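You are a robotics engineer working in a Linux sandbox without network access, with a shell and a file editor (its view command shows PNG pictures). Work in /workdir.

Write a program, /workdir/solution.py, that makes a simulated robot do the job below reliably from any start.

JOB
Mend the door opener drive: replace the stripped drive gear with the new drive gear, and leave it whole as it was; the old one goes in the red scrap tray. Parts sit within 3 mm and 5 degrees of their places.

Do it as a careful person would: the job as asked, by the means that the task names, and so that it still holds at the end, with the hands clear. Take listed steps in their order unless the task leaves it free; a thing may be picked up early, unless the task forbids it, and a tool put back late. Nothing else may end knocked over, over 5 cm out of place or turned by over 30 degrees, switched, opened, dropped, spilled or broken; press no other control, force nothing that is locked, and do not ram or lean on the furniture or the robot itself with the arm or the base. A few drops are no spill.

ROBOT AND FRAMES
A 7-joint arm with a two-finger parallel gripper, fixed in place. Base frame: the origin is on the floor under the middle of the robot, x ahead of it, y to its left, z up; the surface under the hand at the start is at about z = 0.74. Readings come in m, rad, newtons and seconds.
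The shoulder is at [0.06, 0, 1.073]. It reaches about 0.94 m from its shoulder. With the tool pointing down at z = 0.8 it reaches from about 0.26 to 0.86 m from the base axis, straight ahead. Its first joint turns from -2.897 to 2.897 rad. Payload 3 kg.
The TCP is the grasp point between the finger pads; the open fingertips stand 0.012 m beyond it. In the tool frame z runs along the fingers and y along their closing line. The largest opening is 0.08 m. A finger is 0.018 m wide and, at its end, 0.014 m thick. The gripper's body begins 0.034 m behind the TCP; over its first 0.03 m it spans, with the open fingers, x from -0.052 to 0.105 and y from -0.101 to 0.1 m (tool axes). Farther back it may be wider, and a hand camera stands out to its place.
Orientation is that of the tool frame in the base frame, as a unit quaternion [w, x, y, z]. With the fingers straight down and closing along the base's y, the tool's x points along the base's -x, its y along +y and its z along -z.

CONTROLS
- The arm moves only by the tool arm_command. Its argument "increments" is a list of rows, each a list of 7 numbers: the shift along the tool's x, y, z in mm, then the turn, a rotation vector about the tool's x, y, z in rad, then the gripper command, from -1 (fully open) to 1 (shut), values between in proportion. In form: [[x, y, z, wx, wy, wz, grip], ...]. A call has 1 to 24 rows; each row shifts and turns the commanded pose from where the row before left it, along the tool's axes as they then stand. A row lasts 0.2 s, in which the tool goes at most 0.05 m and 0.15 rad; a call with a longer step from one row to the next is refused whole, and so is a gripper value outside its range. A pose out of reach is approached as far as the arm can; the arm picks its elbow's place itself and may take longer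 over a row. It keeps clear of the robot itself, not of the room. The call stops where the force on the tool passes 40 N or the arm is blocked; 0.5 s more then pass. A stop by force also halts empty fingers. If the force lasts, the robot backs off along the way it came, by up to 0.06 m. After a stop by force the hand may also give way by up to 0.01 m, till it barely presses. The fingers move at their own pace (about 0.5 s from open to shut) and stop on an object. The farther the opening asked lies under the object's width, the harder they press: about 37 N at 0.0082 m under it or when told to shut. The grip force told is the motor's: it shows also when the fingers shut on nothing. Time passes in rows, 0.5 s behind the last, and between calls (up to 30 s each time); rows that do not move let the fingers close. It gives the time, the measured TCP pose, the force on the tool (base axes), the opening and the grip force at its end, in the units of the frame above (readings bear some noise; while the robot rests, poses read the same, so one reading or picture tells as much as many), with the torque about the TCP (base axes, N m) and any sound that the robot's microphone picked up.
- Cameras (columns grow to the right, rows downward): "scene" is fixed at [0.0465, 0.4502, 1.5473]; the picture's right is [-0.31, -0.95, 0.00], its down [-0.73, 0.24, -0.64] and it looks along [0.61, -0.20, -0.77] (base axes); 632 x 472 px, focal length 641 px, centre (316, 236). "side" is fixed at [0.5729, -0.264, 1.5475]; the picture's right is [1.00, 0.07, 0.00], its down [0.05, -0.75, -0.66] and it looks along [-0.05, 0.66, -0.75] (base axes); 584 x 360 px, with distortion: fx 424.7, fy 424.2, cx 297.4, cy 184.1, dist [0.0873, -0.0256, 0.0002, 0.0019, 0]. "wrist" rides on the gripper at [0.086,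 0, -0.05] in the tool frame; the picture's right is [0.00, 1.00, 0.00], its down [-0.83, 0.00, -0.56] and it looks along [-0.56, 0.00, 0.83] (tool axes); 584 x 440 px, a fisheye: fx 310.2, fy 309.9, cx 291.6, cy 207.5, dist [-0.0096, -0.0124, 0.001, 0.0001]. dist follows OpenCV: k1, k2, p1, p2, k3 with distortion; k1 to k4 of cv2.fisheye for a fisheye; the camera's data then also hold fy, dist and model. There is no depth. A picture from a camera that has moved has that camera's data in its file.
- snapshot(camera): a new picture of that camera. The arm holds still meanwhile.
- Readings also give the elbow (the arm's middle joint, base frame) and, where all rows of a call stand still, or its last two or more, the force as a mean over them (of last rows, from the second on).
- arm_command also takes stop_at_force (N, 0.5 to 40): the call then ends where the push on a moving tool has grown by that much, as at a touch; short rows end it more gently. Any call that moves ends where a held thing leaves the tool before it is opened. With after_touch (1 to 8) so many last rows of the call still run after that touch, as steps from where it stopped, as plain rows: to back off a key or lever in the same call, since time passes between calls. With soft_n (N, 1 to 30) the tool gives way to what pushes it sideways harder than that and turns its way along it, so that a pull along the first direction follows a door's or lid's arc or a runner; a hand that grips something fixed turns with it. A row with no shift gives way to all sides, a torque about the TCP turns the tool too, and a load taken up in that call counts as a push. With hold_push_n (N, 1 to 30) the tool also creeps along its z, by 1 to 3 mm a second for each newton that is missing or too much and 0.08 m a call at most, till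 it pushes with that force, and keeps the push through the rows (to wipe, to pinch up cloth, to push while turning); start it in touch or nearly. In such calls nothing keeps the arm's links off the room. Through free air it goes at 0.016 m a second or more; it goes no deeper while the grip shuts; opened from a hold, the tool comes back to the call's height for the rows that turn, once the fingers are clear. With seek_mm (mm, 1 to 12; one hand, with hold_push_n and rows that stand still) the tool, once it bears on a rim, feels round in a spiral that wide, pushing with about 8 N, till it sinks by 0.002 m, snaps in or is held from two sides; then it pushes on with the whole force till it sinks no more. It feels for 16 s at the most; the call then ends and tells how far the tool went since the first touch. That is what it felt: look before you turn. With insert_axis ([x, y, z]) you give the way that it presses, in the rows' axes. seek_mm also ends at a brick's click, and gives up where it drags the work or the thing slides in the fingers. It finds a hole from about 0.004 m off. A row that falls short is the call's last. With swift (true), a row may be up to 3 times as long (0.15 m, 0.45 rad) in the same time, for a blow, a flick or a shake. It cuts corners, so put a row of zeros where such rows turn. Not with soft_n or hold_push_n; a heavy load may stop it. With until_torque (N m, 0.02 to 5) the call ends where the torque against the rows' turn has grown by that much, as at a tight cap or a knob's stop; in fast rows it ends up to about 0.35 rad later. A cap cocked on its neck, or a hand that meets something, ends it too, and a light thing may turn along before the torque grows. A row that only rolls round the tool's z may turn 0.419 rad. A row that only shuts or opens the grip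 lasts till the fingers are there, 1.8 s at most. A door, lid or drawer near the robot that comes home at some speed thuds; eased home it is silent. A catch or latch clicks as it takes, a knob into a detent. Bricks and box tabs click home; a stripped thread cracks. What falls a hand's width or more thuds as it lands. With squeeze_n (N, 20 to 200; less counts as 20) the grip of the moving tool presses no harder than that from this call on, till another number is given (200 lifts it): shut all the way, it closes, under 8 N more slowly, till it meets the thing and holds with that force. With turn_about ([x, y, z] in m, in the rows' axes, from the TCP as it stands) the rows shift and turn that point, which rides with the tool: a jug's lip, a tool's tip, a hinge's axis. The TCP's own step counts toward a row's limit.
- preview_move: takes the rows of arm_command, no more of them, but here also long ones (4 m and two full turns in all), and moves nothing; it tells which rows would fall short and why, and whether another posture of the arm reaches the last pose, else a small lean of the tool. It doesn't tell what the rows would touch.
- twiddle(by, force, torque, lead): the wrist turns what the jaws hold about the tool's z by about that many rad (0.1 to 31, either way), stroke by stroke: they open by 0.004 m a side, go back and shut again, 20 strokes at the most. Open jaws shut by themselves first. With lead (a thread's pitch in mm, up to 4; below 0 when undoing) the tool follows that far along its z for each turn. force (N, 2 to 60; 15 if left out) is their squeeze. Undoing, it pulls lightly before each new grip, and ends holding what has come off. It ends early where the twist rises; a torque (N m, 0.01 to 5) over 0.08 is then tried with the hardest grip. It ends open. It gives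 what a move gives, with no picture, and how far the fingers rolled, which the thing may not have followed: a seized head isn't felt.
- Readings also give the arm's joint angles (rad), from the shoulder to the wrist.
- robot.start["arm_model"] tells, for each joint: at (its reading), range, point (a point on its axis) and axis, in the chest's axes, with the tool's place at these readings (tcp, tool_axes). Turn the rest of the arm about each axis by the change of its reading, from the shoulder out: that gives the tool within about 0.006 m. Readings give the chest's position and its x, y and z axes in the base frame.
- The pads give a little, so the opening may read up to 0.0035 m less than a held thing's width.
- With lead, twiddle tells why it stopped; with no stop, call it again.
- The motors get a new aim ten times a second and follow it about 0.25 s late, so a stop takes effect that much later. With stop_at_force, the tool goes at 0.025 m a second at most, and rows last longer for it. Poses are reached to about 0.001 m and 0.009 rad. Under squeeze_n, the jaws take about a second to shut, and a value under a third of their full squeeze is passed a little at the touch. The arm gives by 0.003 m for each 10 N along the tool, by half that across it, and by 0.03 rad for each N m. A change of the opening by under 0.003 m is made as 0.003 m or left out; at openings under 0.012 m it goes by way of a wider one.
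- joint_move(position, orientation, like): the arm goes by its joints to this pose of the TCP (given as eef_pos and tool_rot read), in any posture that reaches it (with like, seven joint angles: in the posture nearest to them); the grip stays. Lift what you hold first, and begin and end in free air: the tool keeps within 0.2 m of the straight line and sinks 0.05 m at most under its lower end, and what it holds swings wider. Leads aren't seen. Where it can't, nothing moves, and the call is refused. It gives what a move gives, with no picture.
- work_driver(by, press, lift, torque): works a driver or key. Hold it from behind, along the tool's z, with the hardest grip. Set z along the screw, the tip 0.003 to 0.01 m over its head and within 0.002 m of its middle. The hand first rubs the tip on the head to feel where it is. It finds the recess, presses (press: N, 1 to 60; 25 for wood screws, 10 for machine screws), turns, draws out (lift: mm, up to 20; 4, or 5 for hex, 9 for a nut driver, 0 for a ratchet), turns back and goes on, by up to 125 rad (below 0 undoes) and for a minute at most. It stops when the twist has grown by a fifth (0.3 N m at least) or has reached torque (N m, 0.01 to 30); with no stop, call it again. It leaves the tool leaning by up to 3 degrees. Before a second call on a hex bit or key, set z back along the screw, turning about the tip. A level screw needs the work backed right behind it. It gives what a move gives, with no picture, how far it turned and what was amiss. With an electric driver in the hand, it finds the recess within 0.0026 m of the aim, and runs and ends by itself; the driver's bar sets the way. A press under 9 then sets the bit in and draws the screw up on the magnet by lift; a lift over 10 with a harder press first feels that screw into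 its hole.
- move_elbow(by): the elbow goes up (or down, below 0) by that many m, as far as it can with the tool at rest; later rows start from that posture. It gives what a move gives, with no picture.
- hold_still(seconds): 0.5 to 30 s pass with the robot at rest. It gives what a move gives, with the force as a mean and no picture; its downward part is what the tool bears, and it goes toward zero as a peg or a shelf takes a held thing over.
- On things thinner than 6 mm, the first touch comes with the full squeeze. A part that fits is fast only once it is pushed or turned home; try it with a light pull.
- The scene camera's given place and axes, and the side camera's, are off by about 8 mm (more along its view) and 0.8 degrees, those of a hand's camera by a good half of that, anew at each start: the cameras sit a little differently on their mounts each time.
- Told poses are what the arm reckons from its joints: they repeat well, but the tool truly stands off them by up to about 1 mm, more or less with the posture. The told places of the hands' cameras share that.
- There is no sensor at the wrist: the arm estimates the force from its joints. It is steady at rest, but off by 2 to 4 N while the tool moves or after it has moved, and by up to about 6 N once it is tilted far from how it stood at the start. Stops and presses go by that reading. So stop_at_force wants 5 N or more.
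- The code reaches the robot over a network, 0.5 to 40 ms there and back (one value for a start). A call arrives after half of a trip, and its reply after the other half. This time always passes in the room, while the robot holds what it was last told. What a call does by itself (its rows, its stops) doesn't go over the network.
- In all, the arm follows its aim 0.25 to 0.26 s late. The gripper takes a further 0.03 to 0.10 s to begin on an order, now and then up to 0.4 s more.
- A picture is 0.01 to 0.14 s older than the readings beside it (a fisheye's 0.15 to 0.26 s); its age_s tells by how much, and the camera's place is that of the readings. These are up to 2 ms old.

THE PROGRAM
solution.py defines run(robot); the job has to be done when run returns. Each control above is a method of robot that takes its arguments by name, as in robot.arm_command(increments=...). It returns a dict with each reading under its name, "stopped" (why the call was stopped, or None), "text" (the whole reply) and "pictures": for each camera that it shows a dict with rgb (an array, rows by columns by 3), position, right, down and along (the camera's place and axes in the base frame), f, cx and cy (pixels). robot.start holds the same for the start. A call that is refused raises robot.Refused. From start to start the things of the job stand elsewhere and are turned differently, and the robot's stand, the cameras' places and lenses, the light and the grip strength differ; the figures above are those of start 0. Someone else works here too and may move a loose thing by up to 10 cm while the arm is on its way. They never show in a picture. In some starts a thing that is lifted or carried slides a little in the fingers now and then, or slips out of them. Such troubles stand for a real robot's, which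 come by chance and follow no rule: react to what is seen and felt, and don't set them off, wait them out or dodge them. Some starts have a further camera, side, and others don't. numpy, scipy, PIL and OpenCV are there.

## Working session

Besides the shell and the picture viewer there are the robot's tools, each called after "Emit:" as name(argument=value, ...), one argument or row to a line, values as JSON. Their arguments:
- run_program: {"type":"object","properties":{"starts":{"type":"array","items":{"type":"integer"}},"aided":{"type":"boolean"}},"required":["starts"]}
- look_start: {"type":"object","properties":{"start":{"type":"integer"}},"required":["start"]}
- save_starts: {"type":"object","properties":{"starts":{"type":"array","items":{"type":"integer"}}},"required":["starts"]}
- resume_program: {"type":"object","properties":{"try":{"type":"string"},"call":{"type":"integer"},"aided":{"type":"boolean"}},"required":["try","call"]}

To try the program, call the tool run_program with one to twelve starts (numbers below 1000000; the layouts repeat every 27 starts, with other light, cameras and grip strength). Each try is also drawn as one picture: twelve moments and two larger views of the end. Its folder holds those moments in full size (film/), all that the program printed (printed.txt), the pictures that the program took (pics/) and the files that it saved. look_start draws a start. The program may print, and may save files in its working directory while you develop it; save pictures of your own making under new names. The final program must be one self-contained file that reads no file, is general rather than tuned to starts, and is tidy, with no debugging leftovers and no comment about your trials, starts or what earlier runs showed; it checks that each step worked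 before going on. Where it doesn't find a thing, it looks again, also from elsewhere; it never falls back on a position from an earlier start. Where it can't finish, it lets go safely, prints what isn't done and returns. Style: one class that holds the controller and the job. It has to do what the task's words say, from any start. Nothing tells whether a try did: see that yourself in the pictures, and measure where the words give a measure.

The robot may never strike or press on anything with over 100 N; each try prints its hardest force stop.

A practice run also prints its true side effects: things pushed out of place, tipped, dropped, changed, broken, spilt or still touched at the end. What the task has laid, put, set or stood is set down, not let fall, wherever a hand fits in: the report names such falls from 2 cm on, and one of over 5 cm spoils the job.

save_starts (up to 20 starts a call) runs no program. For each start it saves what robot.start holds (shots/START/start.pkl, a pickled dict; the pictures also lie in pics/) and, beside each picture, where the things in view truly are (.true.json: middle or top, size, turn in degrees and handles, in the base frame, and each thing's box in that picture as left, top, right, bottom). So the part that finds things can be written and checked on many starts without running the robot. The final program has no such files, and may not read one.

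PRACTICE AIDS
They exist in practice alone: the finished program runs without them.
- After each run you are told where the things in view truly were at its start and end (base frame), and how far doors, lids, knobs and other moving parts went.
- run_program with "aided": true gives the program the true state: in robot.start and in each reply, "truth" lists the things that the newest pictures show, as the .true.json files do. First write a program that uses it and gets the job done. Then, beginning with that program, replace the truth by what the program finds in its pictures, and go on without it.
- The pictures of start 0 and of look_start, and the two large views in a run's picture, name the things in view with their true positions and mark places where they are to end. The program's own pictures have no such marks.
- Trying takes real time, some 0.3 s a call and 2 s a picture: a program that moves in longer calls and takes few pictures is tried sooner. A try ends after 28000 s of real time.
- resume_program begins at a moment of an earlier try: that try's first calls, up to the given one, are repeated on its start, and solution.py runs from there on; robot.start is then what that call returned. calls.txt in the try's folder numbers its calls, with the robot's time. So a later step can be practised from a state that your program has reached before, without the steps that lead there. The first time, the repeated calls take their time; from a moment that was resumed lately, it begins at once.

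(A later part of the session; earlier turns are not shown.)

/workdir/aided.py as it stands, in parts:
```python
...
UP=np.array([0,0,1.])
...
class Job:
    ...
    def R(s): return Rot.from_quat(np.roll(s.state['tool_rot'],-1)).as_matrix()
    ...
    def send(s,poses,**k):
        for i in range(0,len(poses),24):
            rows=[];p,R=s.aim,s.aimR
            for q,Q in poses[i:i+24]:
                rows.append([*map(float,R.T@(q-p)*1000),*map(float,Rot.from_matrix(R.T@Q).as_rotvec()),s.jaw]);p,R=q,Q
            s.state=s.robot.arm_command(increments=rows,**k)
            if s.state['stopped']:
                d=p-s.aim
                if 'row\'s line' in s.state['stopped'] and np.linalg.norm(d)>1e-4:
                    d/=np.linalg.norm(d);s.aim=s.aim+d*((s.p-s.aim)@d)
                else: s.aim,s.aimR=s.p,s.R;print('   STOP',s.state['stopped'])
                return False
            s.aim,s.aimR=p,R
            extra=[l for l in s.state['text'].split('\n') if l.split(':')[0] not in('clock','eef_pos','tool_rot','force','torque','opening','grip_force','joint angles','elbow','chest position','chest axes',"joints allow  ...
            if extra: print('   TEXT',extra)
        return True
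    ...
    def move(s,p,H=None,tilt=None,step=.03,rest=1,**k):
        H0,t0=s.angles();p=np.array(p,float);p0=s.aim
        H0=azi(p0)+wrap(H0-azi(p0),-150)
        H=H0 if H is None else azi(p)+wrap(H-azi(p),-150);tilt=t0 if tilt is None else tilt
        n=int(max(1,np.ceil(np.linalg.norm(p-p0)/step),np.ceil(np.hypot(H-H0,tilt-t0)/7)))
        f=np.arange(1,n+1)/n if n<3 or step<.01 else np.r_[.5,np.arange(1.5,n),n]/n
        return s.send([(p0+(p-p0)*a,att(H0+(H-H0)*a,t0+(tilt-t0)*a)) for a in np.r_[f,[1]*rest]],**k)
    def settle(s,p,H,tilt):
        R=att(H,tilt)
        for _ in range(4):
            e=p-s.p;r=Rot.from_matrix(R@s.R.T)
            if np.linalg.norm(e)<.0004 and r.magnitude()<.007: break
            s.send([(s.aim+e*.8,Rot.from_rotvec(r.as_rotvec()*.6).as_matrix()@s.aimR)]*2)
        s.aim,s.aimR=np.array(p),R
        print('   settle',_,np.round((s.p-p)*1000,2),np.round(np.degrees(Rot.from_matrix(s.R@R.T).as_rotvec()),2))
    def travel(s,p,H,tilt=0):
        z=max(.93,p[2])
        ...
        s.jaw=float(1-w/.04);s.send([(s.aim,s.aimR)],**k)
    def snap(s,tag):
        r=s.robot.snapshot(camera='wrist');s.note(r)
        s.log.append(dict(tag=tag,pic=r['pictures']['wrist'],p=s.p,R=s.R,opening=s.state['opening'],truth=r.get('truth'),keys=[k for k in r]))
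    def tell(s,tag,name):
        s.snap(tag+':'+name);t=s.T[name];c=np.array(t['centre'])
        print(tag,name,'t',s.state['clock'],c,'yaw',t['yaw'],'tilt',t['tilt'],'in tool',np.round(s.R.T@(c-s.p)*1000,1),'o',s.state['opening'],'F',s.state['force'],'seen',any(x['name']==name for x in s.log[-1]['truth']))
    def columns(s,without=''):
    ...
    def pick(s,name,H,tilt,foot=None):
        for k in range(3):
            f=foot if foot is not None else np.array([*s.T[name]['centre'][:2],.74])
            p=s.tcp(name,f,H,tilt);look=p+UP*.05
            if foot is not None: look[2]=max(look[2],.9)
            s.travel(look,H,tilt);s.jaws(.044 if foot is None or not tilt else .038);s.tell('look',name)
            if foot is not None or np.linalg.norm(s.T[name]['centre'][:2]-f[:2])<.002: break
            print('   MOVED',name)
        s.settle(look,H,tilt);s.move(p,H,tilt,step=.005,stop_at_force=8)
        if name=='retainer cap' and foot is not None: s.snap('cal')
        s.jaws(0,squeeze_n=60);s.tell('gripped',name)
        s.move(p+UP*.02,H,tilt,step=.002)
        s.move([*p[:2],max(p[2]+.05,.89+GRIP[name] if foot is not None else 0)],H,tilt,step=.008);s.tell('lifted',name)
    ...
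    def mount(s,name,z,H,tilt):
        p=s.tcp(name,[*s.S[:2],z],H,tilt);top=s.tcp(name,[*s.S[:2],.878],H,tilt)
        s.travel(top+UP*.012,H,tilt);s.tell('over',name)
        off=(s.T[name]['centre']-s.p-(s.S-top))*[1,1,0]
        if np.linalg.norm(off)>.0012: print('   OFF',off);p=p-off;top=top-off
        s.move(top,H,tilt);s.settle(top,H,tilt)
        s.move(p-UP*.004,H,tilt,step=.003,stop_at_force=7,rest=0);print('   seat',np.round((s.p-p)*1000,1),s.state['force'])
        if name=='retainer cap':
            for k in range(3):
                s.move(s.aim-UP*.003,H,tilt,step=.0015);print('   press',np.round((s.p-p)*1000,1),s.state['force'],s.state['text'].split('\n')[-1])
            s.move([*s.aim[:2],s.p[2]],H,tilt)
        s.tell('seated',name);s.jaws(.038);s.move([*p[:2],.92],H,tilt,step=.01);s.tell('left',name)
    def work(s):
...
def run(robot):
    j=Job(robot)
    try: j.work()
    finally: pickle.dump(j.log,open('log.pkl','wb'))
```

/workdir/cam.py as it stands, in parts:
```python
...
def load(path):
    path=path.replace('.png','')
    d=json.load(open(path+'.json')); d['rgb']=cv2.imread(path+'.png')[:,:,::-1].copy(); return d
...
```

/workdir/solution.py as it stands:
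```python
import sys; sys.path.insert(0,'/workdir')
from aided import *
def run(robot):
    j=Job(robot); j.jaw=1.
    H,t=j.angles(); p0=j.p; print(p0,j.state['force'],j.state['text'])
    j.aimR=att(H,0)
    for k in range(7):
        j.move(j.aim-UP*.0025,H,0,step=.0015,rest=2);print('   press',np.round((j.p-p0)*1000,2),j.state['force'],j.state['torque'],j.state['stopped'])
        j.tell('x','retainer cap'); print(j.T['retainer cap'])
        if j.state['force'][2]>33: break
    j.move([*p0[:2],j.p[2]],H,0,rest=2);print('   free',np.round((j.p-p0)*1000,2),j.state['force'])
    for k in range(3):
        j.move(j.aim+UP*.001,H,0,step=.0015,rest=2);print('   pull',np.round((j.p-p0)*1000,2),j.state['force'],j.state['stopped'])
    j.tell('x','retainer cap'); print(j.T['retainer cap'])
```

Emit:
resume_program(
  try="007_start0",
  call=246,
  aided=true,
)

```text
start 0: the program ran to its end; ended at 344 s after 19 calls; force stops 0; side effects: og retainer is still touched; picture: runs/008_start0/film.png
truly, at the start (base frame, m): new drive gear middle [0.52, 0.56, 0.756], turned 30.0 degrees; shaft collar middle [0.495, 0.325, 0.831], turned -45.0 degrees; limit gear middle [0.495, 0.325, 0.849], turned -45.0 degrees; retainer cap middle [0.495, 0.325, 0.869], turned -45.0 degrees; stripped drive gear middle [0.495, 0.325, 0.806], turned -135.0 degrees; red scrap tray top [0.688, 0.13, 0.744], turned -54.0 degrees
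truly, at the end (base frame, m): new drive gear middle [0.495, 0.325, 0.806], turned -135.0 degrees; shaft collar middle [0.496, 0.325, 0.831], turned -45.0 degrees; limit gear middle [0.495, 0.325, 0.849], turned -45.0 degrees; retainer cap middle [0.495, 0.325, 0.869], turned -45.0 degrees; stripped drive gear middle [0.689, 0.13, 0.76], turned -23.0 degrees; red scrap tray top [0.688, 0.13, 0.744], turned -54.0 degrees; scrap tray middle [0.688, 0.13, 0.754], turned -54.0 degrees; leaflet middle [0.827, 0.455, 0.873], turned -52.0 degrees
 0.  -0.2] [-4.2, -4.6, 16.6] [0.0, 0.27, -0.02] None
x retainer cap t 334.6 [0.495 0.326 0.87 ] yaw -45.0 tilt 0 in tool [-0.2  0.6  5.5] o 0.0218 F [-4.2, -4.6, 16.6] seen True
{'name': 'retainer cap', 'centre': [0.495, 0.326, 0.87], 'size': [0.023, 0.023, 0.017], 'yaw': -45.0, 'tilt': 0, 'foot_top_z': [0.861, 0.879]}
   TEXT ['mean force: [-5.72, -5.79, 20.9]']
   press [ 0.6 -0.1 -0.4] [-5.6, -5.8, 20.9] [0.0, 0.28, -0.02] None
x retainer cap t 335.9 [0.495 0.325 0.87 ] yaw -45.0 tilt 0 in tool [0.5 0.1 5.3] o 0.0218 F [-5.6, -5.8, 20.9] seen True
{'name': 'retainer cap', 'centre': [0.495, 0.325, 0.87], 'size': [0.023, 0.023, 0.017], 'yaw': -45.0, 'tilt': 0, 'foot_top_z': [0.861, 0.879]}
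   TEXT ['mean force: [-7.61, -7.06, 25.61]', 'heard: snap']
   press [ 0.3 -0.3 -1.3] [-7.5, -7.0, 25.4] [0.03, 0.23, -0.02] None
x retainer cap t 337.2 [0.495 0.325 0.869] yaw -45.0 tilt 0 in tool [ 0.2 -0.   5.4] o 0.0218 F [-7.5, -7.0, 25.4] seen True
{'name': 'retainer cap', 'centre': [0.495, 0.325, 0.869], 'size': [0.023, 0.023, 0.017], 'yaw': -45.0, 'tilt': 0, 'foot_top_z': [0.861, 0.878]}
   TEXT ['mean force: [-8.82, -8.03, 29.57]']
   press [ 0.4 -0.2 -1.6] [-8.9, -8.0, 29.6] [0.05, 0.21, 0.03] None
x retainer cap t 338.5 [0.495 0.325 0.869] yaw -45.0 tilt 0 in tool [ 0.4 -0.   5.1] o 0.0218 F [-8.9, -8.0, 29.6] seen True
{'name': 'retainer cap', 'centre': [0.495, 0.325, 0.869], 'size': [0.023, 0.023, 0.017], 'yaw': -45.0, 'tilt': 0, 'foot_top_z': [0.861, 0.878]}
   TEXT ['mean force: [-9.6, -8.55, 33.33]']
   press [ 0.5  0.2 -2.2] [-9.6, -8.5, 33.4] [0.05, 0.24, 0.01] None
x retainer cap t 339.8 [0.495 0.325 0.869] yaw -45.0 tilt 0 in tool [ 0.7 -0.2  4.5] o 0.022 F [-9.6, -8.5, 33.4] seen True
{'name': 'retainer cap', 'centre': [0.495, 0.325, 0.869], 'size': [0.023, 0.023, 0.017], 'yaw': -45.0, 'tilt': 0, 'foot_top_z': [0.861, 0.878]}
   TEXT ['mean force: [3.95, 0.76, -0.05]']
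   free [ 0.5  0.2 -2.2] [3.9, 0.6, -0.2]
   TEXT ['mean force: [3.27, -1.31, -1.49]']
   pull [ 0.5  0.2 -2.1] [3.3, -1.4, -1.5] None
   TEXT ['mean force: [0.86, -0.53, -4.62]']
   pull [ 0.5  0.1 -2.1] [0.4, -0.7, -5.1] None
   TEXT ['mean force: [0.36, -0.42, -8.24]']
   pull [ 0.5  0.1 -2. ] [0.0, -0.6, -8.4] None
x retainer cap t 344.2 [0.495 0.325 0.869] yaw -45.0 tilt 0 in tool [ 0.6 -0.1  4.7] o 0.0218 F [0.0, -0.6, -8.4] seen True
{'name': 'retainer cap', 'centre': [0.495, 0.325, 0.869], 'size': [0.023, 0.023, 0.017], 'yaw': -45.0, 'tilt': 0, 'foot_top_z': [0.861, 0.878]}
```

```bash
cd /workdir; python3 - <<'E'
s=open('aided.py').read()
old=s[s.index("            for k in range(3):\n                s.move(s.aim-UP*.003"):s.index("        s.tell('seated',name)")]
new='''            for k in range(9):
                F=np.array(s.state['force'])
                s.move(s.aim-UP*.0025+F*[1,1,0]*.0002*(k>0),H,tilt,step=.0015,rest=1);print('   press',np.round((s.p-p)*1000,1),s.state['force'])
                if 'snap' in s.state['text'] or s.state['force'][2]>32: break
            s.move(s.p,H,tilt)
'''
s=s.replace(old,new)
s=s.replace("'chest position','chest axes',","'chest position','chest axes','mean force',")
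s=s.replace("def snap(s,tag):\n","def snap(s,tag):\n        if tag in('cal','over'): s.send([(s.aim,s.aimR)])\n")
s=s.replace("""print(tag,name,'t',s.state['clock'],c,""","""print(tag,name,'t',s.state['clock'],c,""")
s=s.replace("""        print('   settle',_,np.round((s.p-p)*1000,2),np.round(np.degrees(Rot.from_matrix(s.R@R.T).as_rotvec()),2))\n""","")
s=s.replace("""    finally: pickle.dump""","""    except Exception:
        import traceback;print(traceback.format_exc())
    finally: pickle.dump""")
open('aided.py','w').write(s)
E
cp aided.py solution.py; python3 - <<'E'
import json,glob
for k in range(27):
    T={}
    for f in glob.glob(f'/workdir/shots/{k}/pics/*.true.json'):
        for t in json.load(open(f))['things']: T[t['name']]=t
    g=lambda n,key='centre':T[n][key][:2] if n in T else None
    print(k,g('retainer cap'),T['retainer cap']['yaw'],T.get('stripped drive gear',{}).get('yaw'),'new',g('new drive gear'),T.get('new drive gear',{}).get('yaw'),'tray',g('red scrap tray','top'),len(glob.glob(f'/workdir/shots/{k}/pics/*.png')))
E
```

```text
0 [0.495, 0.325] -45.0 -135.0 new [0.52, 0.56] 30.0 tray [0.688, 0.13] 3
1 [0.53, 0.502] -45.0 -135.0 new [0.425, 0.734] -157.0 tray [0.731, 0.228] 3
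2 [0.495, 0.396] -45.0 -135.0 new [0.393, 0.642] 93.0 tray [0.684, 0.145] 3
3 [0.672, 0.431] -45.0 -135.0 new [0.493, 0.526] 101.0 tray [0.798, 0.185] 3
4 [0.495, 0.467] -45.0 -135.0 new [0.388, 0.424] -67.0 tray [0.635, 0.2] 3
5 [0.46, 0.361] -45.0 -135.0 new [0.304, 0.499] -146.0 tray [0.617, 0.104] 3
6 [0.601, 0.431] -45.0 -135.0 new [0.467, 0.543] 115.0 tray [0.802, 0.212] 3
7 [0.495, 0.467] -45.0 -135.0 new [0.421, 0.633] -67.0 tray [0.659, 0.213] 3
8 [0.566, 0.396] -45.0 -135.0 new [0.441, 0.443] 107.0 tray [0.778, 0.142] 3
9 [0.495, 0.325] -45.0 -135.0 new [0.398, 0.523] 147.0 tray [0.675, 0.051] 3
10 [0.53, 0.431] -45.0 -135.0 new [0.405, 0.398] 41.0 tray [0.677, 0.2] 3
11 [0.566, 0.396] -45.0 -135.0 new [0.483, 0.327] -19.0 tray [0.674, 0.144] 3
12 [0.495, 0.467] -45.0 -135.0 new [0.465, 0.692] -105.0 tray [0.645, 0.222] 3
13 [0.601, 0.431] -45.0 -135.0 new [0.504, 0.584] 2.0 tray [0.793, 0.147] 3
14 [0.566, 0.396] -45.0 -135.0 new [0.424, 0.465] -154.0 tray [0.801, 0.242] 3
15 [0.53, 0.502] -45.0 -135.0 new [0.34, 0.609] -29.0 tray [0.764, 0.3] 3
16 [0.566, 0.467] -45.0 -135.0 new [0.442, 0.615] -156.0 tray [0.754, 0.205] 3
17 [0.46, 0.431] -45.0 -135.0 new [0.295, 0.553] -148.0 tray [0.598, 0.199] 3
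18 [0.58, -0.02] -90.0 180.0 new [0.492, 0.18] -177.0 tray [0.524, -0.347] 3
19 [0.566, 0.467] -45.0 -135.0 new [0.324, 0.652] -144.0 tray [0.725, 0.206] 3
20 [0.566, 0.396] -45.0 -135.0 new [0.488, 0.611] -38.0 tray [0.745, 0.127] 3
21 [0.46, 0.431] -45.0 -135.0 new [0.44, 0.736] 87.0 tray [0.68, 0.175] 3
22 [0.495, 0.467] -45.0 -135.0 new [0.321, 0.511] -33.0 tray [0.705, 0.269] 3
23 [0.495, 0.396] -45.0 -135.0 new [0.529, 0.568] -130.0 tray [0.733, 0.219] 3
24 [0.566, 0.396] -45.0 -135.0 new [0.444, 0.459] 105.0 tray [0.756, 0.187] 3
25 [0.389, 0.431] -45.0 -135.0 new [0.316, 0.571] 12.0 tray [0.661, 0.219] 3
26 [0.495, 0.396] -45.0 -135.0 new [0.461, 0.667] -120.0 tray [0.718, 0.153] 3
```

Emit:
run_program(
  starts=[3,4,11,17,18,21,23,26,1,2,5,6],
  aided=true,
)

```text
start 3: the program ran to its end; ended at 256 s after 183 calls; force stops 0; side effects: none; picture: runs/009_start3/film.png
truly, at the start (base frame, m): new drive gear middle [0.493, 0.526, 0.756], turned 101.0 degrees; shaft collar middle [0.672, 0.431, 0.831], turned -45.0 degrees; limit gear middle [0.672, 0.431, 0.849], turned -45.0 degrees; retainer cap middle [0.672, 0.431, 0.869], turned -45.0 degrees; stripped drive gear middle [0.672, 0.431, 0.806], turned -135.0 degrees; red scrap tray top [0.798, 0.185, 0.744], turned -42.0 degrees
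truly, at the end (base frame, m): new drive gear middle [0.484, 0.5, 0.756], turned -16.0 degrees; shaft collar middle [0.418, 0.686, 0.748], turned -45.0 degrees; limit gear middle [0.367, 0.603, 0.75], turned 109.0 degrees; retainer cap middle [0.489, 0.643, 0.748], turned -45.0 degrees; stripped drive gear middle [0.799, 0.184, 0.76], turned -21.0 degrees; red scrap tray top [0.798, 0.185, 0.744], turned -42.0 degrees; leaflet middle [0.831, 0.595, 0.873], turned -32.0 degrees; scrap tray middle [0.798, 0.185, 0.754], turned -42.0 degrees
.48  0.5   0.756] yaw -15.0 tilt 0 in tool [-1.4 13.9 66.4] o 0.0433 F [1.0, -1.4, 0.8] seen True
look new drive gear t 210.4 [0.48  0.5   0.756] yaw -15.0 tilt 0 in tool [-39.3   0.5  52.9] o 0.0433 F [0.5, -0.8, 2.4] seen True
gripped new drive gear t 218.5 [0.481 0.5   0.757] yaw -15.0 tilt 0 in tool [-7.   0.8 13.8] o 0.0281 F [1.2, -0.7, 3.1] seen True
   STOP stopped in row 12: the held thing left the tool; the commanded pose is now the measured one
lifted new drive gear t 223.0 [0.484 0.5   0.756] yaw -16.0 tilt 0 in tool [-40.7   4.4  52.9] o 0.0 F [-1.5, 1.0, -1.2] seen True
over new drive gear t 234.6 [0.484 0.5   0.756] yaw -16.0 tilt 0 in tool [-257.3    0.9    1.1] o 0.0 F [0.4, -2.4, 1.0] seen True
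   OFF [-0.18825877  0.06836808  0.        ]
   seat [ 0.4 -0.1 17.7] [0.0, -3.6, 2.0]
seated new drive gear t 247.2 [0.484 0.5   0.756] yaw -16.0 tilt 0 in tool [-359.9   -2.6 -187.4] o 0.0 F [0.0, -3.6, 2.0] seen True
left new drive gear t 250.6 [0.484 0.5   0.756] yaw -16.0 tilt 0 in tool [-410.1    1.2 -130.7] o 0.038 F [-0.1, -3.6, 1.3] seen True
   TEXT ['out of reach, approached as far as the arm can: row 6 (row 6: the arm is stretched; short by 0.028 m and 0.105 rad)']
   TEXT ['out of reach, approached as far as the arm can: row 4 (row 4: the arm is stretched; short by 0.025 m and 0.0 rad)']
   SHORT [ 0.3531 -0.2711  0.0687] [0.785, 1.316, -0.461, 0.578, -0.084, 1.227, -1.618]
look shaft collar t 255.7 [0.418 0.686 0.748] yaw -45.0 tilt 0 in tool [-443.8   75.1 -110.5] o 0.0441 F [-0.9, -2.0, 0.5] seen True
Traceback (most recent call last):
  File "solution.py", line 161, in run
    try: j.work()
         ~~~~~~^^
  File "solution.py", line 156, in work
    s.pick(name,n,0);s.mount(name,z,n,0)
    ~~~~~~^^^^^^^^^^
  File "solution.py", line 96, in pick
    s.settle(look,H,tilt);s.move(p,H,tilt,step=.005,stop_at_force=8)
    ~~~~~~~~^^^^^^^^^^^^^
  File "solution.py", line 52, in settle
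    s.send([(s.aim+e*.8,Rot.from_rotvec(r.as_rotvec()*.6).as_matrix()@s.aimR)]*2)
    ~~~~~~^^^^^^^^^^^^^^^^^^^^^^^^^^^^^^^^^^^^^^^^^^^^^^^^^^^^^^^^^^^^^^^^^^^^^^^
  File "solution.py", line 27, in send
    s.state=s.robot.arm_command(increments=rows,**k)
            ~~~~~~~~~~~~~~~~~~~^^^^^^^^^^^^^^^^^^^^^
Refused: row 1 steps farther than a row can; nothing moved

start 4: the program ran to its end; ended at 340 s after 254 calls; force stops 0; side effects: none; picture: runs/009_start4/film.png
truly, at the start (base frame, m): new drive gear middle [0.388, 0.424, 0.756], turned -67.0 degrees; shaft collar middle [0.495, 0.467, 0.831], turned -45.0 degrees; limit gear middle [0.495, 0.467, 0.849], turned -45.0 degrees; retainer cap middle [0.495, 0.467, 0.869], turned -45.0 degrees; stripped drive gear middle [0.495, 0.467, 0.806], turned -135.0 degrees; red scrap tray top [0.635, 0.2, 0.744], turned -35.0 degrees; scrap tray middle [0.635, 0.2, 0.754], turned -35.0 degrees
truly, at the end (base frame, m): new drive gear middle [0.407, 0.692, 0.756], turned 121.0 degrees; shaft collar middle [0.495, 0.467, 0.82], turned -44.0 degrees; limit gear middle [0.495, 0.467, 0.838], turned -46.0 degrees; retainer cap middle [0.495, 0.467, 0.869], turned -45.0 degrees; stripped drive gear middle [0.636, 0.202, 0.76], turned -20.0 degrees; red scrap tray top [0.635, 0.2, 0.744], turned -35.0 degrees; leaflet middle [0.753, 0.565, 0.873], turned -38.0 degrees; scrap tray middle [0.635, 0.2, 0.754], turned -35.0 degrees
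 seen True
gripped shaft collar t 250.3 [0.253 0.567 0.748] yaw -45.0 tilt 0 in tool [1.  0.6 9.8] o 0.0205 F [0.7, 0.5, 0.4] seen True
lifted shaft collar t 254.8 [0.253 0.567 0.798] yaw -45.0 tilt 0 in tool [0.6 0.3 9.9] o 0.0205 F [0.9, 0.4, -1.0] seen True
over shaft collar t 260.3 [0.494 0.467 0.898] yaw -45.0 tilt 0 in tool [0.  0.8 9.3] o 0.0205 F [1.2, 0.0, 0.1] seen True
   seat [ 0.4  0.  -4.1] [1.4, -1.3, 1.2]
seated shaft collar t 267.7 [0.495 0.467 0.826] yaw -45.0 tilt 0 in tool [0.3 0.3 9.9] o 0.0205 F [1.4, -1.3, 1.2] seen True
left shaft collar t 271.4 [0.495 0.467 0.82 ] yaw -44.0 tilt 4 in tool [-0.1 -0.1 99.1] o 0.0375 F [0.6, -0.7, 0.0] seen True
look limit gear t 277.0 [0.395 0.623 0.75 ] yaw -45.0 tilt 0 in tool [-0.2 -0.3 60.2] o 0.0435 F [0.6, -1.0, 1.7] seen True
gripped limit gear t 283.7 [0.395 0.623 0.75 ] yaw -45.0 tilt 0 in tool [-0.   0.2 11.6] o 0.02 F [1.2, -0.2, 2.3] seen True
lifted limit gear t 288.2 [0.395 0.623 0.8  ] yaw -45.0 tilt 0 in tool [-0.3  0.5 11.9] o 0.02 F [1.0, -1.8, -1.2] seen True
over limit gear t 293.1 [0.494 0.467 0.899] yaw -45.0 tilt 0 in tool [-0.3  0.8 11.9] o 0.02 F [0.4, -0.9, 0.8] seen True
   seat [ 0.6  0.  29.9] [0.6, -0.3, 1.3]
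seated limit gear t 299.3 [0.495 0.467 0.879] yaw -45.0 tilt 1 in tool [ 0.4  0.4 11.4] o 0.02 F [0.6, -0.3, 1.3] seen True
left limit gear t 301.9 [0.495 0.467 0.838] yaw -46.0 tilt 3 in tool [ 0.1 -0.2 82.4] o 0.038 F [0.5, 0.2, -0.6] seen True
look retainer cap t 307.8 [0.339 0.567 0.748] yaw -45.0 tilt 0 in tool [ 0.1 -0.1 55.4] o 0.0439 F [0.9, -0.2, 1.0] seen True
gripped retainer cap t 314.6 [0.339 0.567 0.749] yaw -45.0 tilt 0 in tool [0.6 0.  5.1] o 0.0219 F [1.0, -0.3, 1.6] seen True
lifted retainer cap t 319.1 [0.338 0.567 0.798] yaw -45.0 tilt 0 in tool [0.9 0.6 5.7] o 0.0219 F [1.0, -0.6, -0.5] seen True
over retainer cap t 324.1 [0.494 0.467 0.896] yaw -45.0 tilt 0 in tool [0.5 0.8 7.7] o 0.0216 F [0.7, -0.3, 1.0] seen True
   seat [ 0.7 -0.1  3.5] [1.4, -0.4, 1.5]
   press [0.8 0.  3.5] [1.3, -1.1, 5.1]
   press [ 0.9 -0.1  3.4] [-0.4, -3.1, 10.8]
   press [ 0.9 -0.1  3.3] [-0.1, -2.0, 14.2]
   press [ 0.9 -0.1  3.2] [-1.1, -3.3, 18.1]
   TEXT ['heard: snap']
   press [ 0.7 -0.2  2.3] [-1.7, -2.7, 22.3]
seated retainer cap t 335.5 [0.495 0.467 0.869] yaw -45.0 tilt 0 in tool [0.5 0.6 7.8] o 0.0216 F [1.5, -0.1, 1.6] seen True
left retainer cap t 338.4 [0.495 0.467 0.869] yaw -45.0 tilt 0 in tool [ 0.9  0.2 51.3] o 0.0375 F [-0.8, 0.3, -0.1] seen True

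start 11: the program ran to its end; ended at 353 s after 267 calls; force stops 0; side effects: none; picture: runs/009_start11/film.png
truly, at the start (base frame, m): new drive gear middle [0.483, 0.327, 0.756], turned -19.0 degrees; shaft collar middle [0.566, 0.396, 0.831], turned -45.0 degrees; limit gear middle [0.566, 0.396, 0.849], turned -45.0 degrees; retainer cap middle [0.566, 0.396, 0.869], turned -45.0 degrees; stripped drive gear middle [0.566, 0.396, 0.806], turned -135.0 degrees; red scrap tray top [0.674, 0.144, 0.744], turned -46.0 degrees
truly, at the end (base frame, m): new drive gear middle [0.566, 0.396, 0.806], turned -135.0 degrees; shaft collar middle [0.566, 0.396, 0.831], turned -45.0 degrees; limit gear middle [0.566, 0.396, 0.849], turned -45.0 degrees; retainer cap middle [0.566, 0.396, 0.869], turned -45.0 degrees; stripped drive gear middle [0.674, 0.143, 0.76], turned -22.0 degrees; red scrap tray top [0.674, 0.144, 0.744], turned -46.0 degrees; leaflet middle [0.756, 0.596, 0.873], turned -31.0 degrees; scrap tray middle [0.674, 0.144, 0.754], turned -46.0 degrees
339 0.481 0.798] yaw -45.0 tilt 0 in tool [-0.4  0.5  9.9] o 0.0208 F [-0.4, 1.8, -0.6] seen True
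over shaft collar t 266.8 [0.565 0.395 0.899] yaw -45.0 tilt 0 in tool [-0.1 -0.2  9.2] o 0.0208 F [-1.1, -0.1, 0.4] seen True
   seat [-0.4 -0.1  0.6] [-0.3, 2.4, 2.7]
seated shaft collar t 276.0 [0.566 0.396 0.831] yaw -45.0 tilt 0 in tool [-0.3 -0.2  9.6] o 0.0208 F [-0.3, 2.4, 2.7] seen True
left shaft collar t 279.5 [0.566 0.396 0.831] yaw -45.0 tilt 0 in tool [-0.2  0.3 89.1] o 0.0378 F [-1.3, 0.5, -0.1] seen True
look limit gear t 285.3 [0.467 0.551 0.75 ] yaw -45.0 tilt 0 in tool [ 0.5 -0.  61.4] o 0.0438 F [-0.5, 2.7, 2.9] seen True
gripped limit gear t 289.2 [0.467 0.551 0.75 ] yaw -45.0 tilt 0 in tool [ 0.4  0.  12.4] o 0.0201 F [-0.4, -0.7, 2.4] seen True
lifted limit gear t 293.7 [0.467 0.551 0.799] yaw -45.0 tilt 0 in tool [ 0.3  0.  12.8] o 0.0201 F [-1.2, 0.1, -0.2] seen True
over limit gear t 298.5 [0.566 0.395 0.9  ] yaw -45.0 tilt 0 in tool [ 0.2 -0.3 12. ] o 0.0201 F [-1.2, -0.4, 1.0] seen True
   seat [0.2 0.  0.7] [-0.4, -0.8, 1.1]
seated limit gear t 306.9 [0.566 0.396 0.849] yaw -45.0 tilt 0 in tool [ 0.2  0.2 12.2] o 0.0201 F [-0.4, -0.8, 1.1] seen True
left limit gear t 310.1 [0.566 0.396 0.849] yaw -45.0 tilt 0 in tool [-0.6  0.3 70.8] o 0.0381 F [-1.3, -0.4, -0.7] seen True
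look retainer cap t 315.8 [0.425 0.481 0.748] yaw -45.0 tilt 0 in tool [-1.1 -0.  56.2] o 0.0441 F [0.2, 1.5, 1.1] seen True
gripped retainer cap t 322.5 [0.425 0.481 0.749] yaw -45.0 tilt 0 in tool [-0.5  0.1  5.4] o 0.0221 F [0.5, -1.2, -0.1] seen True
lifted retainer cap t 327.0 [0.425 0.481 0.799] yaw -45.0 tilt 0 in tool [-0.2 -0.3  5.5] o 0.0221 F [0.5, 0.9, -0.7] seen True
over retainer cap t 331.9 [0.566 0.396 0.899] yaw -45.0 tilt 0 in tool [-0.3 -0.3  6.1] o 0.0221 F [-0.4, 1.9, 0.5] seen True
   seat [0.7 0.4 9.1] [-1.5, 1.3, 2.2]
   press [0.5 0.1 8.7] [-2.9, -0.1, 5.9]
   press [-0.6  0.   4.3] [-0.9, -1.7, 0.7]
   press [-0.6  0.3  1.8] [-0.5, -0.8, 0.4]
   press [-0.3  0.3  1.5] [-1.9, -1.2, 3.8]
   press [-0.2  0.1  1.5] [-2.5, -0.6, 7.3]
   press [-0.2  0.1  1.4] [-2.1, -1.6, 12.8]
   press [-0.2  0.1  1.3] [-3.6, -2.6, 16.5]
   TEXT ['heard: snap']
   press [-0.5 -0.4  0.5] [-1.1, -1.5, 18.9]
seated retainer cap t 348.4 [0.566 0.396 0.869] yaw -45.0 tilt 0 in tool [-0.5 -0.1  6. ] o 0.0221 F [-0.7, -0.2, -0.4] seen True
left retainer cap t 351.1 [0.566 0.396 0.869] yaw -45.0 tilt 0 in tool [ 0.4 -0.  51.8] o 0.0379 F [-0.8, -0.6, 0.2] seen True

start 17: the program ran to its end; ended at 343 s after 255 calls; force stops 0; side effects: none; picture: runs/009_start17/film.png
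truly, at the start (base frame, m): new drive gear middle [0.295, 0.553, 0.756], turned -148.0 degrees; shaft collar middle [0.46, 0.431, 0.831], turned -45.0 degrees; limit gear middle [0.46, 0.431, 0.849], turned -45.0 degrees; retainer cap middle [0.46, 0.431, 0.869], turned -45.0 degrees; stripped drive gear middle [0.46, 0.431, 0.806], turned -135.0 degrees; red scrap tray top [0.598, 0.199, 0.744], turned -68.0 degrees; scrap tray middle [0.598, 0.199, 0.754], turned -68.0 degrees; leaflet middle [0.742, 0.528, 0.873], turned -30.0 degrees
truly, at the end (base frame, m): new drive gear middle [0.46, 0.431, 0.806], turned -135.0 degrees; shaft collar middle [0.46, 0.432, 0.831], turned -45.0 degrees; limit gear middle [0.46, 0.431, 0.849], turned -45.0 degrees; retainer cap middle [0.46, 0.431, 0.869], turned -45.0 degrees; stripped drive gear middle [0.599, 0.198, 0.76], turned -15.0 degrees; red scrap tray top [0.598, 0.199, 0.744], turned -68.0 degrees; leaflet middle [0.742, 0.528, 0.873], turned -30.0 degrees; scrap tray middle [0.598, 0.199, 0.754], turned -68.0 degrees
True
gripped shaft collar t 246.2 [0.163 0.672 0.748] yaw -45.0 tilt 0 in tool [-0.2 -0.3  9.1] o 0.0205 F [-0.1, -0.3, 0.2] seen True
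lifted shaft collar t 250.6 [0.163 0.672 0.798] yaw -45.0 tilt 0 in tool [-0.3 -0.3  9.6] o 0.0205 F [0.4, -0.8, -2.1] seen True
over shaft collar t 256.8 [0.459 0.43  0.897] yaw -45.0 tilt 0 in tool [-0.2  0.4  9.3] o 0.0205 F [0.4, 0.0, 0.1] seen True
   seat [-0.6  0.9  0. ] [0.1, -0.8, 1.1]
seated shaft collar t 266.1 [0.459 0.432 0.831] yaw -45.0 tilt 0 in tool [0.2 0.4 9. ] o 0.0205 F [0.1, -0.8, 1.1] seen True
left shaft collar t 269.8 [0.46  0.431 0.831] yaw -45.0 tilt 0 in tool [-0.4 -0.1 89. ] o 0.0376 F [0.4, -0.5, -2.2] seen True
look limit gear t 276.5 [0.248 0.7   0.75 ] yaw -45.0 tilt 0 in tool [ 0.5  0.5 61.7] o 0.0436 F [0.5, -1.2, -1.2] seen True
gripped limit gear t 283.1 [0.248 0.7   0.75 ] yaw -45.0 tilt 0 in tool [-0.2  0.4 11.7] o 0.02 F [-0.2, -0.4, 0.1] seen True
lifted limit gear t 287.5 [0.247 0.7   0.799] yaw -45.0 tilt 0 in tool [ 0.1  0.3 12.1] o 0.02 F [-0.7, -1.6, 1.4] seen True
over limit gear t 293.3 [0.46  0.431 0.898] yaw -45.0 tilt 0 in tool [ 0.4 -0.2 12.2] o 0.02 F [-0.2, -0.8, -0.4] seen True
   seat [0.2 0.2 0. ] [0.2, 1.2, 0.2]
seated limit gear t 299.8 [0.46  0.431 0.849] yaw -45.0 tilt 0 in tool [ 0.3  0.  11.5] o 0.02 F [0.2, 1.2, 0.2] seen True
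left limit gear t 302.8 [0.46  0.431 0.849] yaw -45.0 tilt 0 in tool [-0.4 -0.2 70.9] o 0.038 F [1.1, -0.4, -1.3] seen True
look retainer cap t 309.7 [0.163 0.588 0.748] yaw -45.0 tilt 0 in tool [ 0.5 -1.1 56.3] o 0.0439 F [0.6, -0.8, -1.6] seen True
gripped retainer cap t 315.0 [0.162 0.588 0.749] yaw -45.0 tilt 0 in tool [1.4 0.6 5.2] o 0.0218 F [1.1, -0.3, -1.0] seen True
lifted retainer cap t 319.4 [0.162 0.588 0.798] yaw -45.0 tilt 0 in tool [1.1 0.6 5.7] o 0.0218 F [0.6, 0.7, 0.1] seen True
over retainer cap t 325.4 [0.46  0.43  0.898] yaw -45.0 tilt 0 in tool [ 0.9 -0.2  5.3] o 0.0218 F [-0.4, -1.2, -0.2] seen True
   seat [0.3 0.9 1.6] [-0.6, -1.3, 0.7]
   press [0.3 1.  1.5] [0.4, 0.1, 5.8]
   press [0.6 1.1 1.4] [-0.6, -1.4, 8.6]
   press [0.8 1.4 1.4] [-1.1, -2.0, 12.3]
   press [0.8 1.5 1.3] [-2.9, -3.6, 16.7]
   TEXT ['heard: snap']
   press [0.4 1.2 0.3] [-0.7, -1.1, 20.2]
seated retainer cap t 338.8 [0.46  0.431 0.869] yaw -45.0 tilt 0 in tool [ 1.2 -0.6  5.8] o 0.0218 F [-0.2, -1.7, -0.3] seen True
left retainer cap t 341.7 [0.46  0.431 0.869] yaw -45.0 tilt 0 in tool [ 0.4 -0.1 51.3] o 0.038 F [-1.0, 0.7, -1.7] seen True

start 18: the program ran to its end; ended at 339 s after 256 calls; force stops 0; side effects: none; picture: runs/009_start18/film.png
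truly, at the start (base frame, m): new drive gear middle [0.492, 0.18, 0.756], turned -177.0 degrees; shaft collar middle [0.58, -0.02, 0.831], turned -90.0 degrees; limit gear middle [0.58, -0.02, 0.849], turned -90.0 degrees; retainer cap middle [0.58, -0.02, 0.869], turned -90.0 degrees; stripped drive gear middle [0.58, -0.02, 0.806], turned 180.0 degrees; red scrap tray top [0.524, -0.347, 0.744], turned -120.0 degrees
truly, at the end (base frame, m): new drive gear middle [0.581, -0.02, 0.806], turned -180.0 degrees; shaft collar middle [0.58, -0.02, 0.831], turned -89.0 degrees; limit gear middle [0.58, -0.02, 0.849], turned -90.0 degrees; retainer cap middle [0.583, 0.211, 0.748], turned 29.0 degrees; stripped drive gear middle [0.525, -0.347, 0.76], turned 173.0 degrees; red scrap tray top [0.524, -0.347, 0.744], turned -120.0 degrees; leaflet middle [0.858, -0.024, 0.873], turned -110.0 degrees; scrap tray middle [0.524, -0.347, 0.754], turned -120.0 degrees

   seat [ 0.2 -0.2  0. ] [0.2, -1.9, 1.4]
seated shaft collar t 255.5 [ 0.58  -0.02   0.831] yaw -89.0 tilt 0 in tool [0.2 0.2 9. ] o 0.0205 F [0.2, -1.9, 1.4] seen True
left shaft collar t 259.1 [ 0.58  -0.02   0.831] yaw -89.0 tilt 0 in tool [-0.6  0.3 88.8] o 0.0377 F [-1.3, -3.3, 0.3] seen True
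look limit gear t 266.0 [0.481 0.34  0.75 ] yaw -90.0 tilt 0 in tool [-0.8  0.2 60.6] o 0.0437 F [-0.9, -0.2, 2.2] seen True
gripped limit gear t 272.0 [0.481 0.34  0.75 ] yaw -90.0 tilt 0 in tool [ 0.1  0.5 11.8] o 0.02 F [-1.5, -0.6, 1.8] seen True
lifted limit gear t 276.5 [0.48 0.34 0.8 ] yaw -90.0 tilt 0 in tool [ 0.8  0.3 11.4] o 0.02 F [-0.7, -1.9, 0.2] seen True
over limit gear t 282.4 [ 0.579 -0.02   0.9  ] yaw -90.0 tilt 0 in tool [ 1.2 -0.2 12. ] o 0.02 F [-1.9, -0.2, 0.4] seen True
   OFF [-0.0012 -0.0002  0.    ]
   seat [-0.1  0.4  0.3] [-2.3, -2.2, 2.8]
seated limit gear t 290.5 [ 0.58  -0.02   0.849] yaw -90.0 tilt 0 in tool [ 1.1 -0.6 11.8] o 0.02 F [-2.3, -2.2, 2.8] seen True
left limit gear t 293.6 [ 0.58  -0.02   0.849] yaw -90.0 tilt 0 in tool [ 0.8  0.3 71.5] o 0.038 F [-0.5, -1.4, 1.3] seen True
look retainer cap t 300.0 [0.581 0.26  0.748] yaw -90.0 tilt 0 in tool [-0.3  0.1 55.3] o 0.0439 F [-2.3, -2.4, 0.6] seen True
gripped retainer cap t 303.9 [0.581 0.26  0.749] yaw -90.0 tilt 0 in tool [-0.5 -0.3  4.7] o 0.0218 F [-0.2, -1.5, 0.8] seen True
lifted retainer cap t 308.3 [0.581 0.26  0.798] yaw -90.0 tilt 0 in tool [-0.3 -0.2  5.2] o 0.0218 F [-0.4, -0.3, -0.5] seen True
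   STOP stopped in row 6: the held thing left the tool; the commanded pose is now the measured one
over retainer cap t 313.4 [0.583 0.211 0.748] yaw 29.0 tilt 180 in tool [ -3.3 231.1 156.4] o 0.0 F [-1.7, -1.9, 0.3] seen True
   OFF [0.0035 0.2314 0.    ]
   seat [-0.1 -0.2 -3.7] [-0.4, -0.1, -0.2]
   press [-0.1 -0.3 -6.1] [-1.1, -1.2, 0.2]
   press [-0.1 -0.4 -8.4] [0.0, -1.5, 1.0]
   press [  0.1  -0.2 -10.6] [-1.4, -1.6, 0.5]
   press [ -0.7  -0.9 -13.4] [-1.2, -1.3, 1.9]
   press [ -0.4  -0.8 -15.3] [-0.8, -0.7, 0.8]
   press [ -1.1  -0.9 -17.8] [-2.0, -0.4, -0.3]
   press [ -1.9  -1.7 -20.6] [-1.9, -1.5, -2.6]
   press [ -1.7  -1.5 -22.9] [-1.2, -2.3, -2.5]
   press [ -1.9  -1.6 -25.2] [-1.3, -2.4, -1.4]
seated retainer cap t 332.6 [0.583 0.211 0.748] yaw 29.0 tilt 180 in tool [ -7.9 464.4 100.6] o 0.0 F [-1.4, -1.4, -0.7] seen True
left retainer cap t 336.1 [0.583 0.211 0.748] yaw 29.0 tilt 180 in tool [ -6.9 462.7 170.9] o 0.038 F [-1.2, -1.8, 0.7] seen True

start 21: the program ran to its end; ended at 167 s after 127 calls; force stops 0; side effects: none; picture: runs/009_start21/film.png
truly, at the start (base frame, m): new drive gear middle [0.44, 0.736, 0.756], turned 87.0 degrees; shaft collar middle [0.46, 0.431, 0.831], turned -45.0 degrees; limit gear middle [0.46, 0.431, 0.849], turned -45.0 degrees; retainer cap middle [0.46, 0.431, 0.869], turned -45.0 degrees; stripped drive gear middle [0.46, 0.431, 0.806], turned -135.0 degrees; red scrap tray top [0.68, 0.175, 0.744], turned -36.0 degrees
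truly, at the end (base frame, m): new drive gear middle [0.44, 0.736, 0.756], turned 87.0 degrees; shaft collar middle [0.319, 0.516, 0.748], turned -45.0 degrees; limit gear middle [0.401, 0.527, 0.754], turned -61.0 degrees; retainer cap middle [0.334, 0.443, 0.748], turned 7.0 degrees; stripped drive gear middle [0.59, 0.239, 0.756], turned 168.0 degrees; red scrap tray top [0.681, 0.175, 0.744], turned -36.0 degrees; gear grease can middle [0.368, 1.004, 0.77], turned -37.0 degrees; leaflet middle [0.731, 0.598, 0.873], turned -40.0 degrees
ripped drive gear t 134.5 [0.46  0.431 0.807] yaw -135.0 tilt 0 in tool [-6.8  0.1 13.7] o 0.0281 F [-1.5, -1.0, -1.0] seen True
lifted stripped drive gear t 140.2 [0.46  0.431 0.907] yaw -135.0 tilt 0 in tool [-6.7 -0.3 13.6] o 0.0284 F [-0.3, -0.5, -2.1] seen True
[(np.float64(0.027), 100), (np.float64(0.027), 115), (np.float64(0.021), 130), (np.float64(0.032), 145), (np.float64(0.113), -100), (np.float64(0.092), -115), (np.float64(0.073), -130), (np.float64(0.063), -140)]
   STOP stopped in row 11: the held thing left the tool; the commanded pose is now the measured one
tray stripped drive gear t 145.4 [0.59  0.239 0.756] yaw 168.0 tilt 0 in tool [-168.6  -32.    41.9] o 0.0 F [-0.6, -0.6, -0.4] seen True
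carried stripped drive gear t 149.2 [0.59  0.239 0.756] yaw 168.0 tilt 0 in tool [-111.   -31.2  -26.9] o 0.0 F [0.5, 0.7, -0.5] seen True
   touch [-0.1 -0.3 -6. ]
put stripped drive gear t 155.2 [0.59  0.239 0.756] yaw 168.0 tilt 0 in tool [-123.4  -30.9  -11.7] o 0.0436 F [-1.1, 0.1, -1.5] seen True
find new drive gear t 161.7 [0.44  0.736 0.756] yaw 87.0 tilt 0 in tool [-30.8   0.2 183.6] o 0.0436 F [0.3, -0.6, -1.5] seen True
turn 0.059981213661462446 140.0 -193.7572677075106
   TEXT ['out of reach, approached as far as the arm can: row 7 (row 7: the arm is stretched; short by 0.003 m and 0.122 rad)']
   SHORT [-0.0113 -0.0206  0.0061] [1.038, 1.297, 0.157, 0.602, -0.157, 1.248, -0.632]
look new drive gear t 167.2 [0.44  0.736 0.756] yaw 87.0 tilt 0 in tool [-18.1 -15.   72.7] o 0.0436 F [0.9, 0.3, -1.9] seen True
Traceback (most recent call last):
  File "solution.py", line 161, in run
    try: j.work()
         ~~~~~~^^
  File "solution.py", line 153, in work
    s.pick(new,H,0);s.put(new,stage,H+tn,0)
    ~~~~~~^^^^^^^^^
  File "solution.py", line 96, in pick
    s.settle(look,H,tilt);s.move(p,H,tilt,step=.005,stop_at_force=8)
    ~~~~~~~~^^^^^^^^^^^^^
  File "solution.py", line 52, in settle
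    s.send([(s.aim+e*.8,Rot.from_rotvec(r.as_rotvec()*.6).as_matrix()@s.aimR)]*2)
    ~~~~~~^^^^^^^^^^^^^^^^^^^^^^^^^^^^^^^^^^^^^^^^^^^^^^^^^^^^^^^^^^^^^^^^^^^^^^^
  File "solution.py", line 27, in send
    s.state=s.robot.arm_command(increments=rows,**k)
            ~~~~~~~~~~~~~~~~~~~^^^^^^^^^^^^^^^^^^^^^
Refused: row 1 steps farther than a row can; nothing moved

start 23: the program ran to its end; ended at 345 s after 264 calls; force stops 0; side effects: none; picture: runs/009_start23/film.png
truly, at the start (base frame, m): new drive gear middle [0.529, 0.568, 0.756], turned -130.0 degrees; shaft collar middle [0.495, 0.396, 0.831], turned -45.0 degrees; limit gear middle [0.495, 0.396, 0.849], turned -45.0 degrees; retainer cap middle [0.495, 0.396, 0.869], turned -45.0 degrees; stripped drive gear middle [0.495, 0.396, 0.806], turned -135.0 degrees; red scrap tray top [0.733, 0.219, 0.744], turned -10.0 degrees; scrap tray middle [0.733, 0.219, 0.754], turned -10.0 degrees
truly, at the end (base frame, m): new drive gear middle [0.495, 0.396, 0.806], turned -136.0 degrees; shaft collar middle [0.495, 0.396, 0.831], turned -45.0 degrees; limit gear middle [0.496, 0.396, 0.849], turned -45.0 degrees; retainer cap middle [0.495, 0.396, 0.869], turned -45.0 degrees; stripped drive gear middle [0.733, 0.22, 0.76], turned -21.0 degrees; red scrap tray top [0.733, 0.219, 0.744], turned -10.0 degrees; scrap tray middle [0.733, 0.219, 0.754], turned -10.0 degrees; leaflet middle [0.808, 0.569, 0.873], turned -47.0 degrees
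e
gripped shaft collar t 253.2 [0.269 0.482 0.748] yaw -45.0 tilt 0 in tool [ 0.1 -0.5  9.6] o 0.0207 F [-0.5, 3.4, 1.3] seen True
lifted shaft collar t 257.7 [0.269 0.482 0.798] yaw -45.0 tilt 0 in tool [ 0.4 -0.3  9.7] o 0.0207 F [-0.2, 0.0, 1.0] seen True
over shaft collar t 263.1 [0.495 0.395 0.896] yaw -45.0 tilt 0 in tool [ 0.8 -0.1 10. ] o 0.0207 F [-0.4, 1.1, 1.0] seen True
   seat [0.4 0.3 0.6] [0.2, 0.5, 1.6]
seated shaft collar t 272.3 [0.496 0.396 0.831] yaw -45.0 tilt 0 in tool [-0.2 -0.6  9.6] o 0.0207 F [0.2, 0.5, 1.6] seen True
left shaft collar t 276.0 [0.496 0.396 0.831] yaw -45.0 tilt 0 in tool [-0.9 -0.7 88.3] o 0.0377 F [1.0, 1.3, 1.0] seen True
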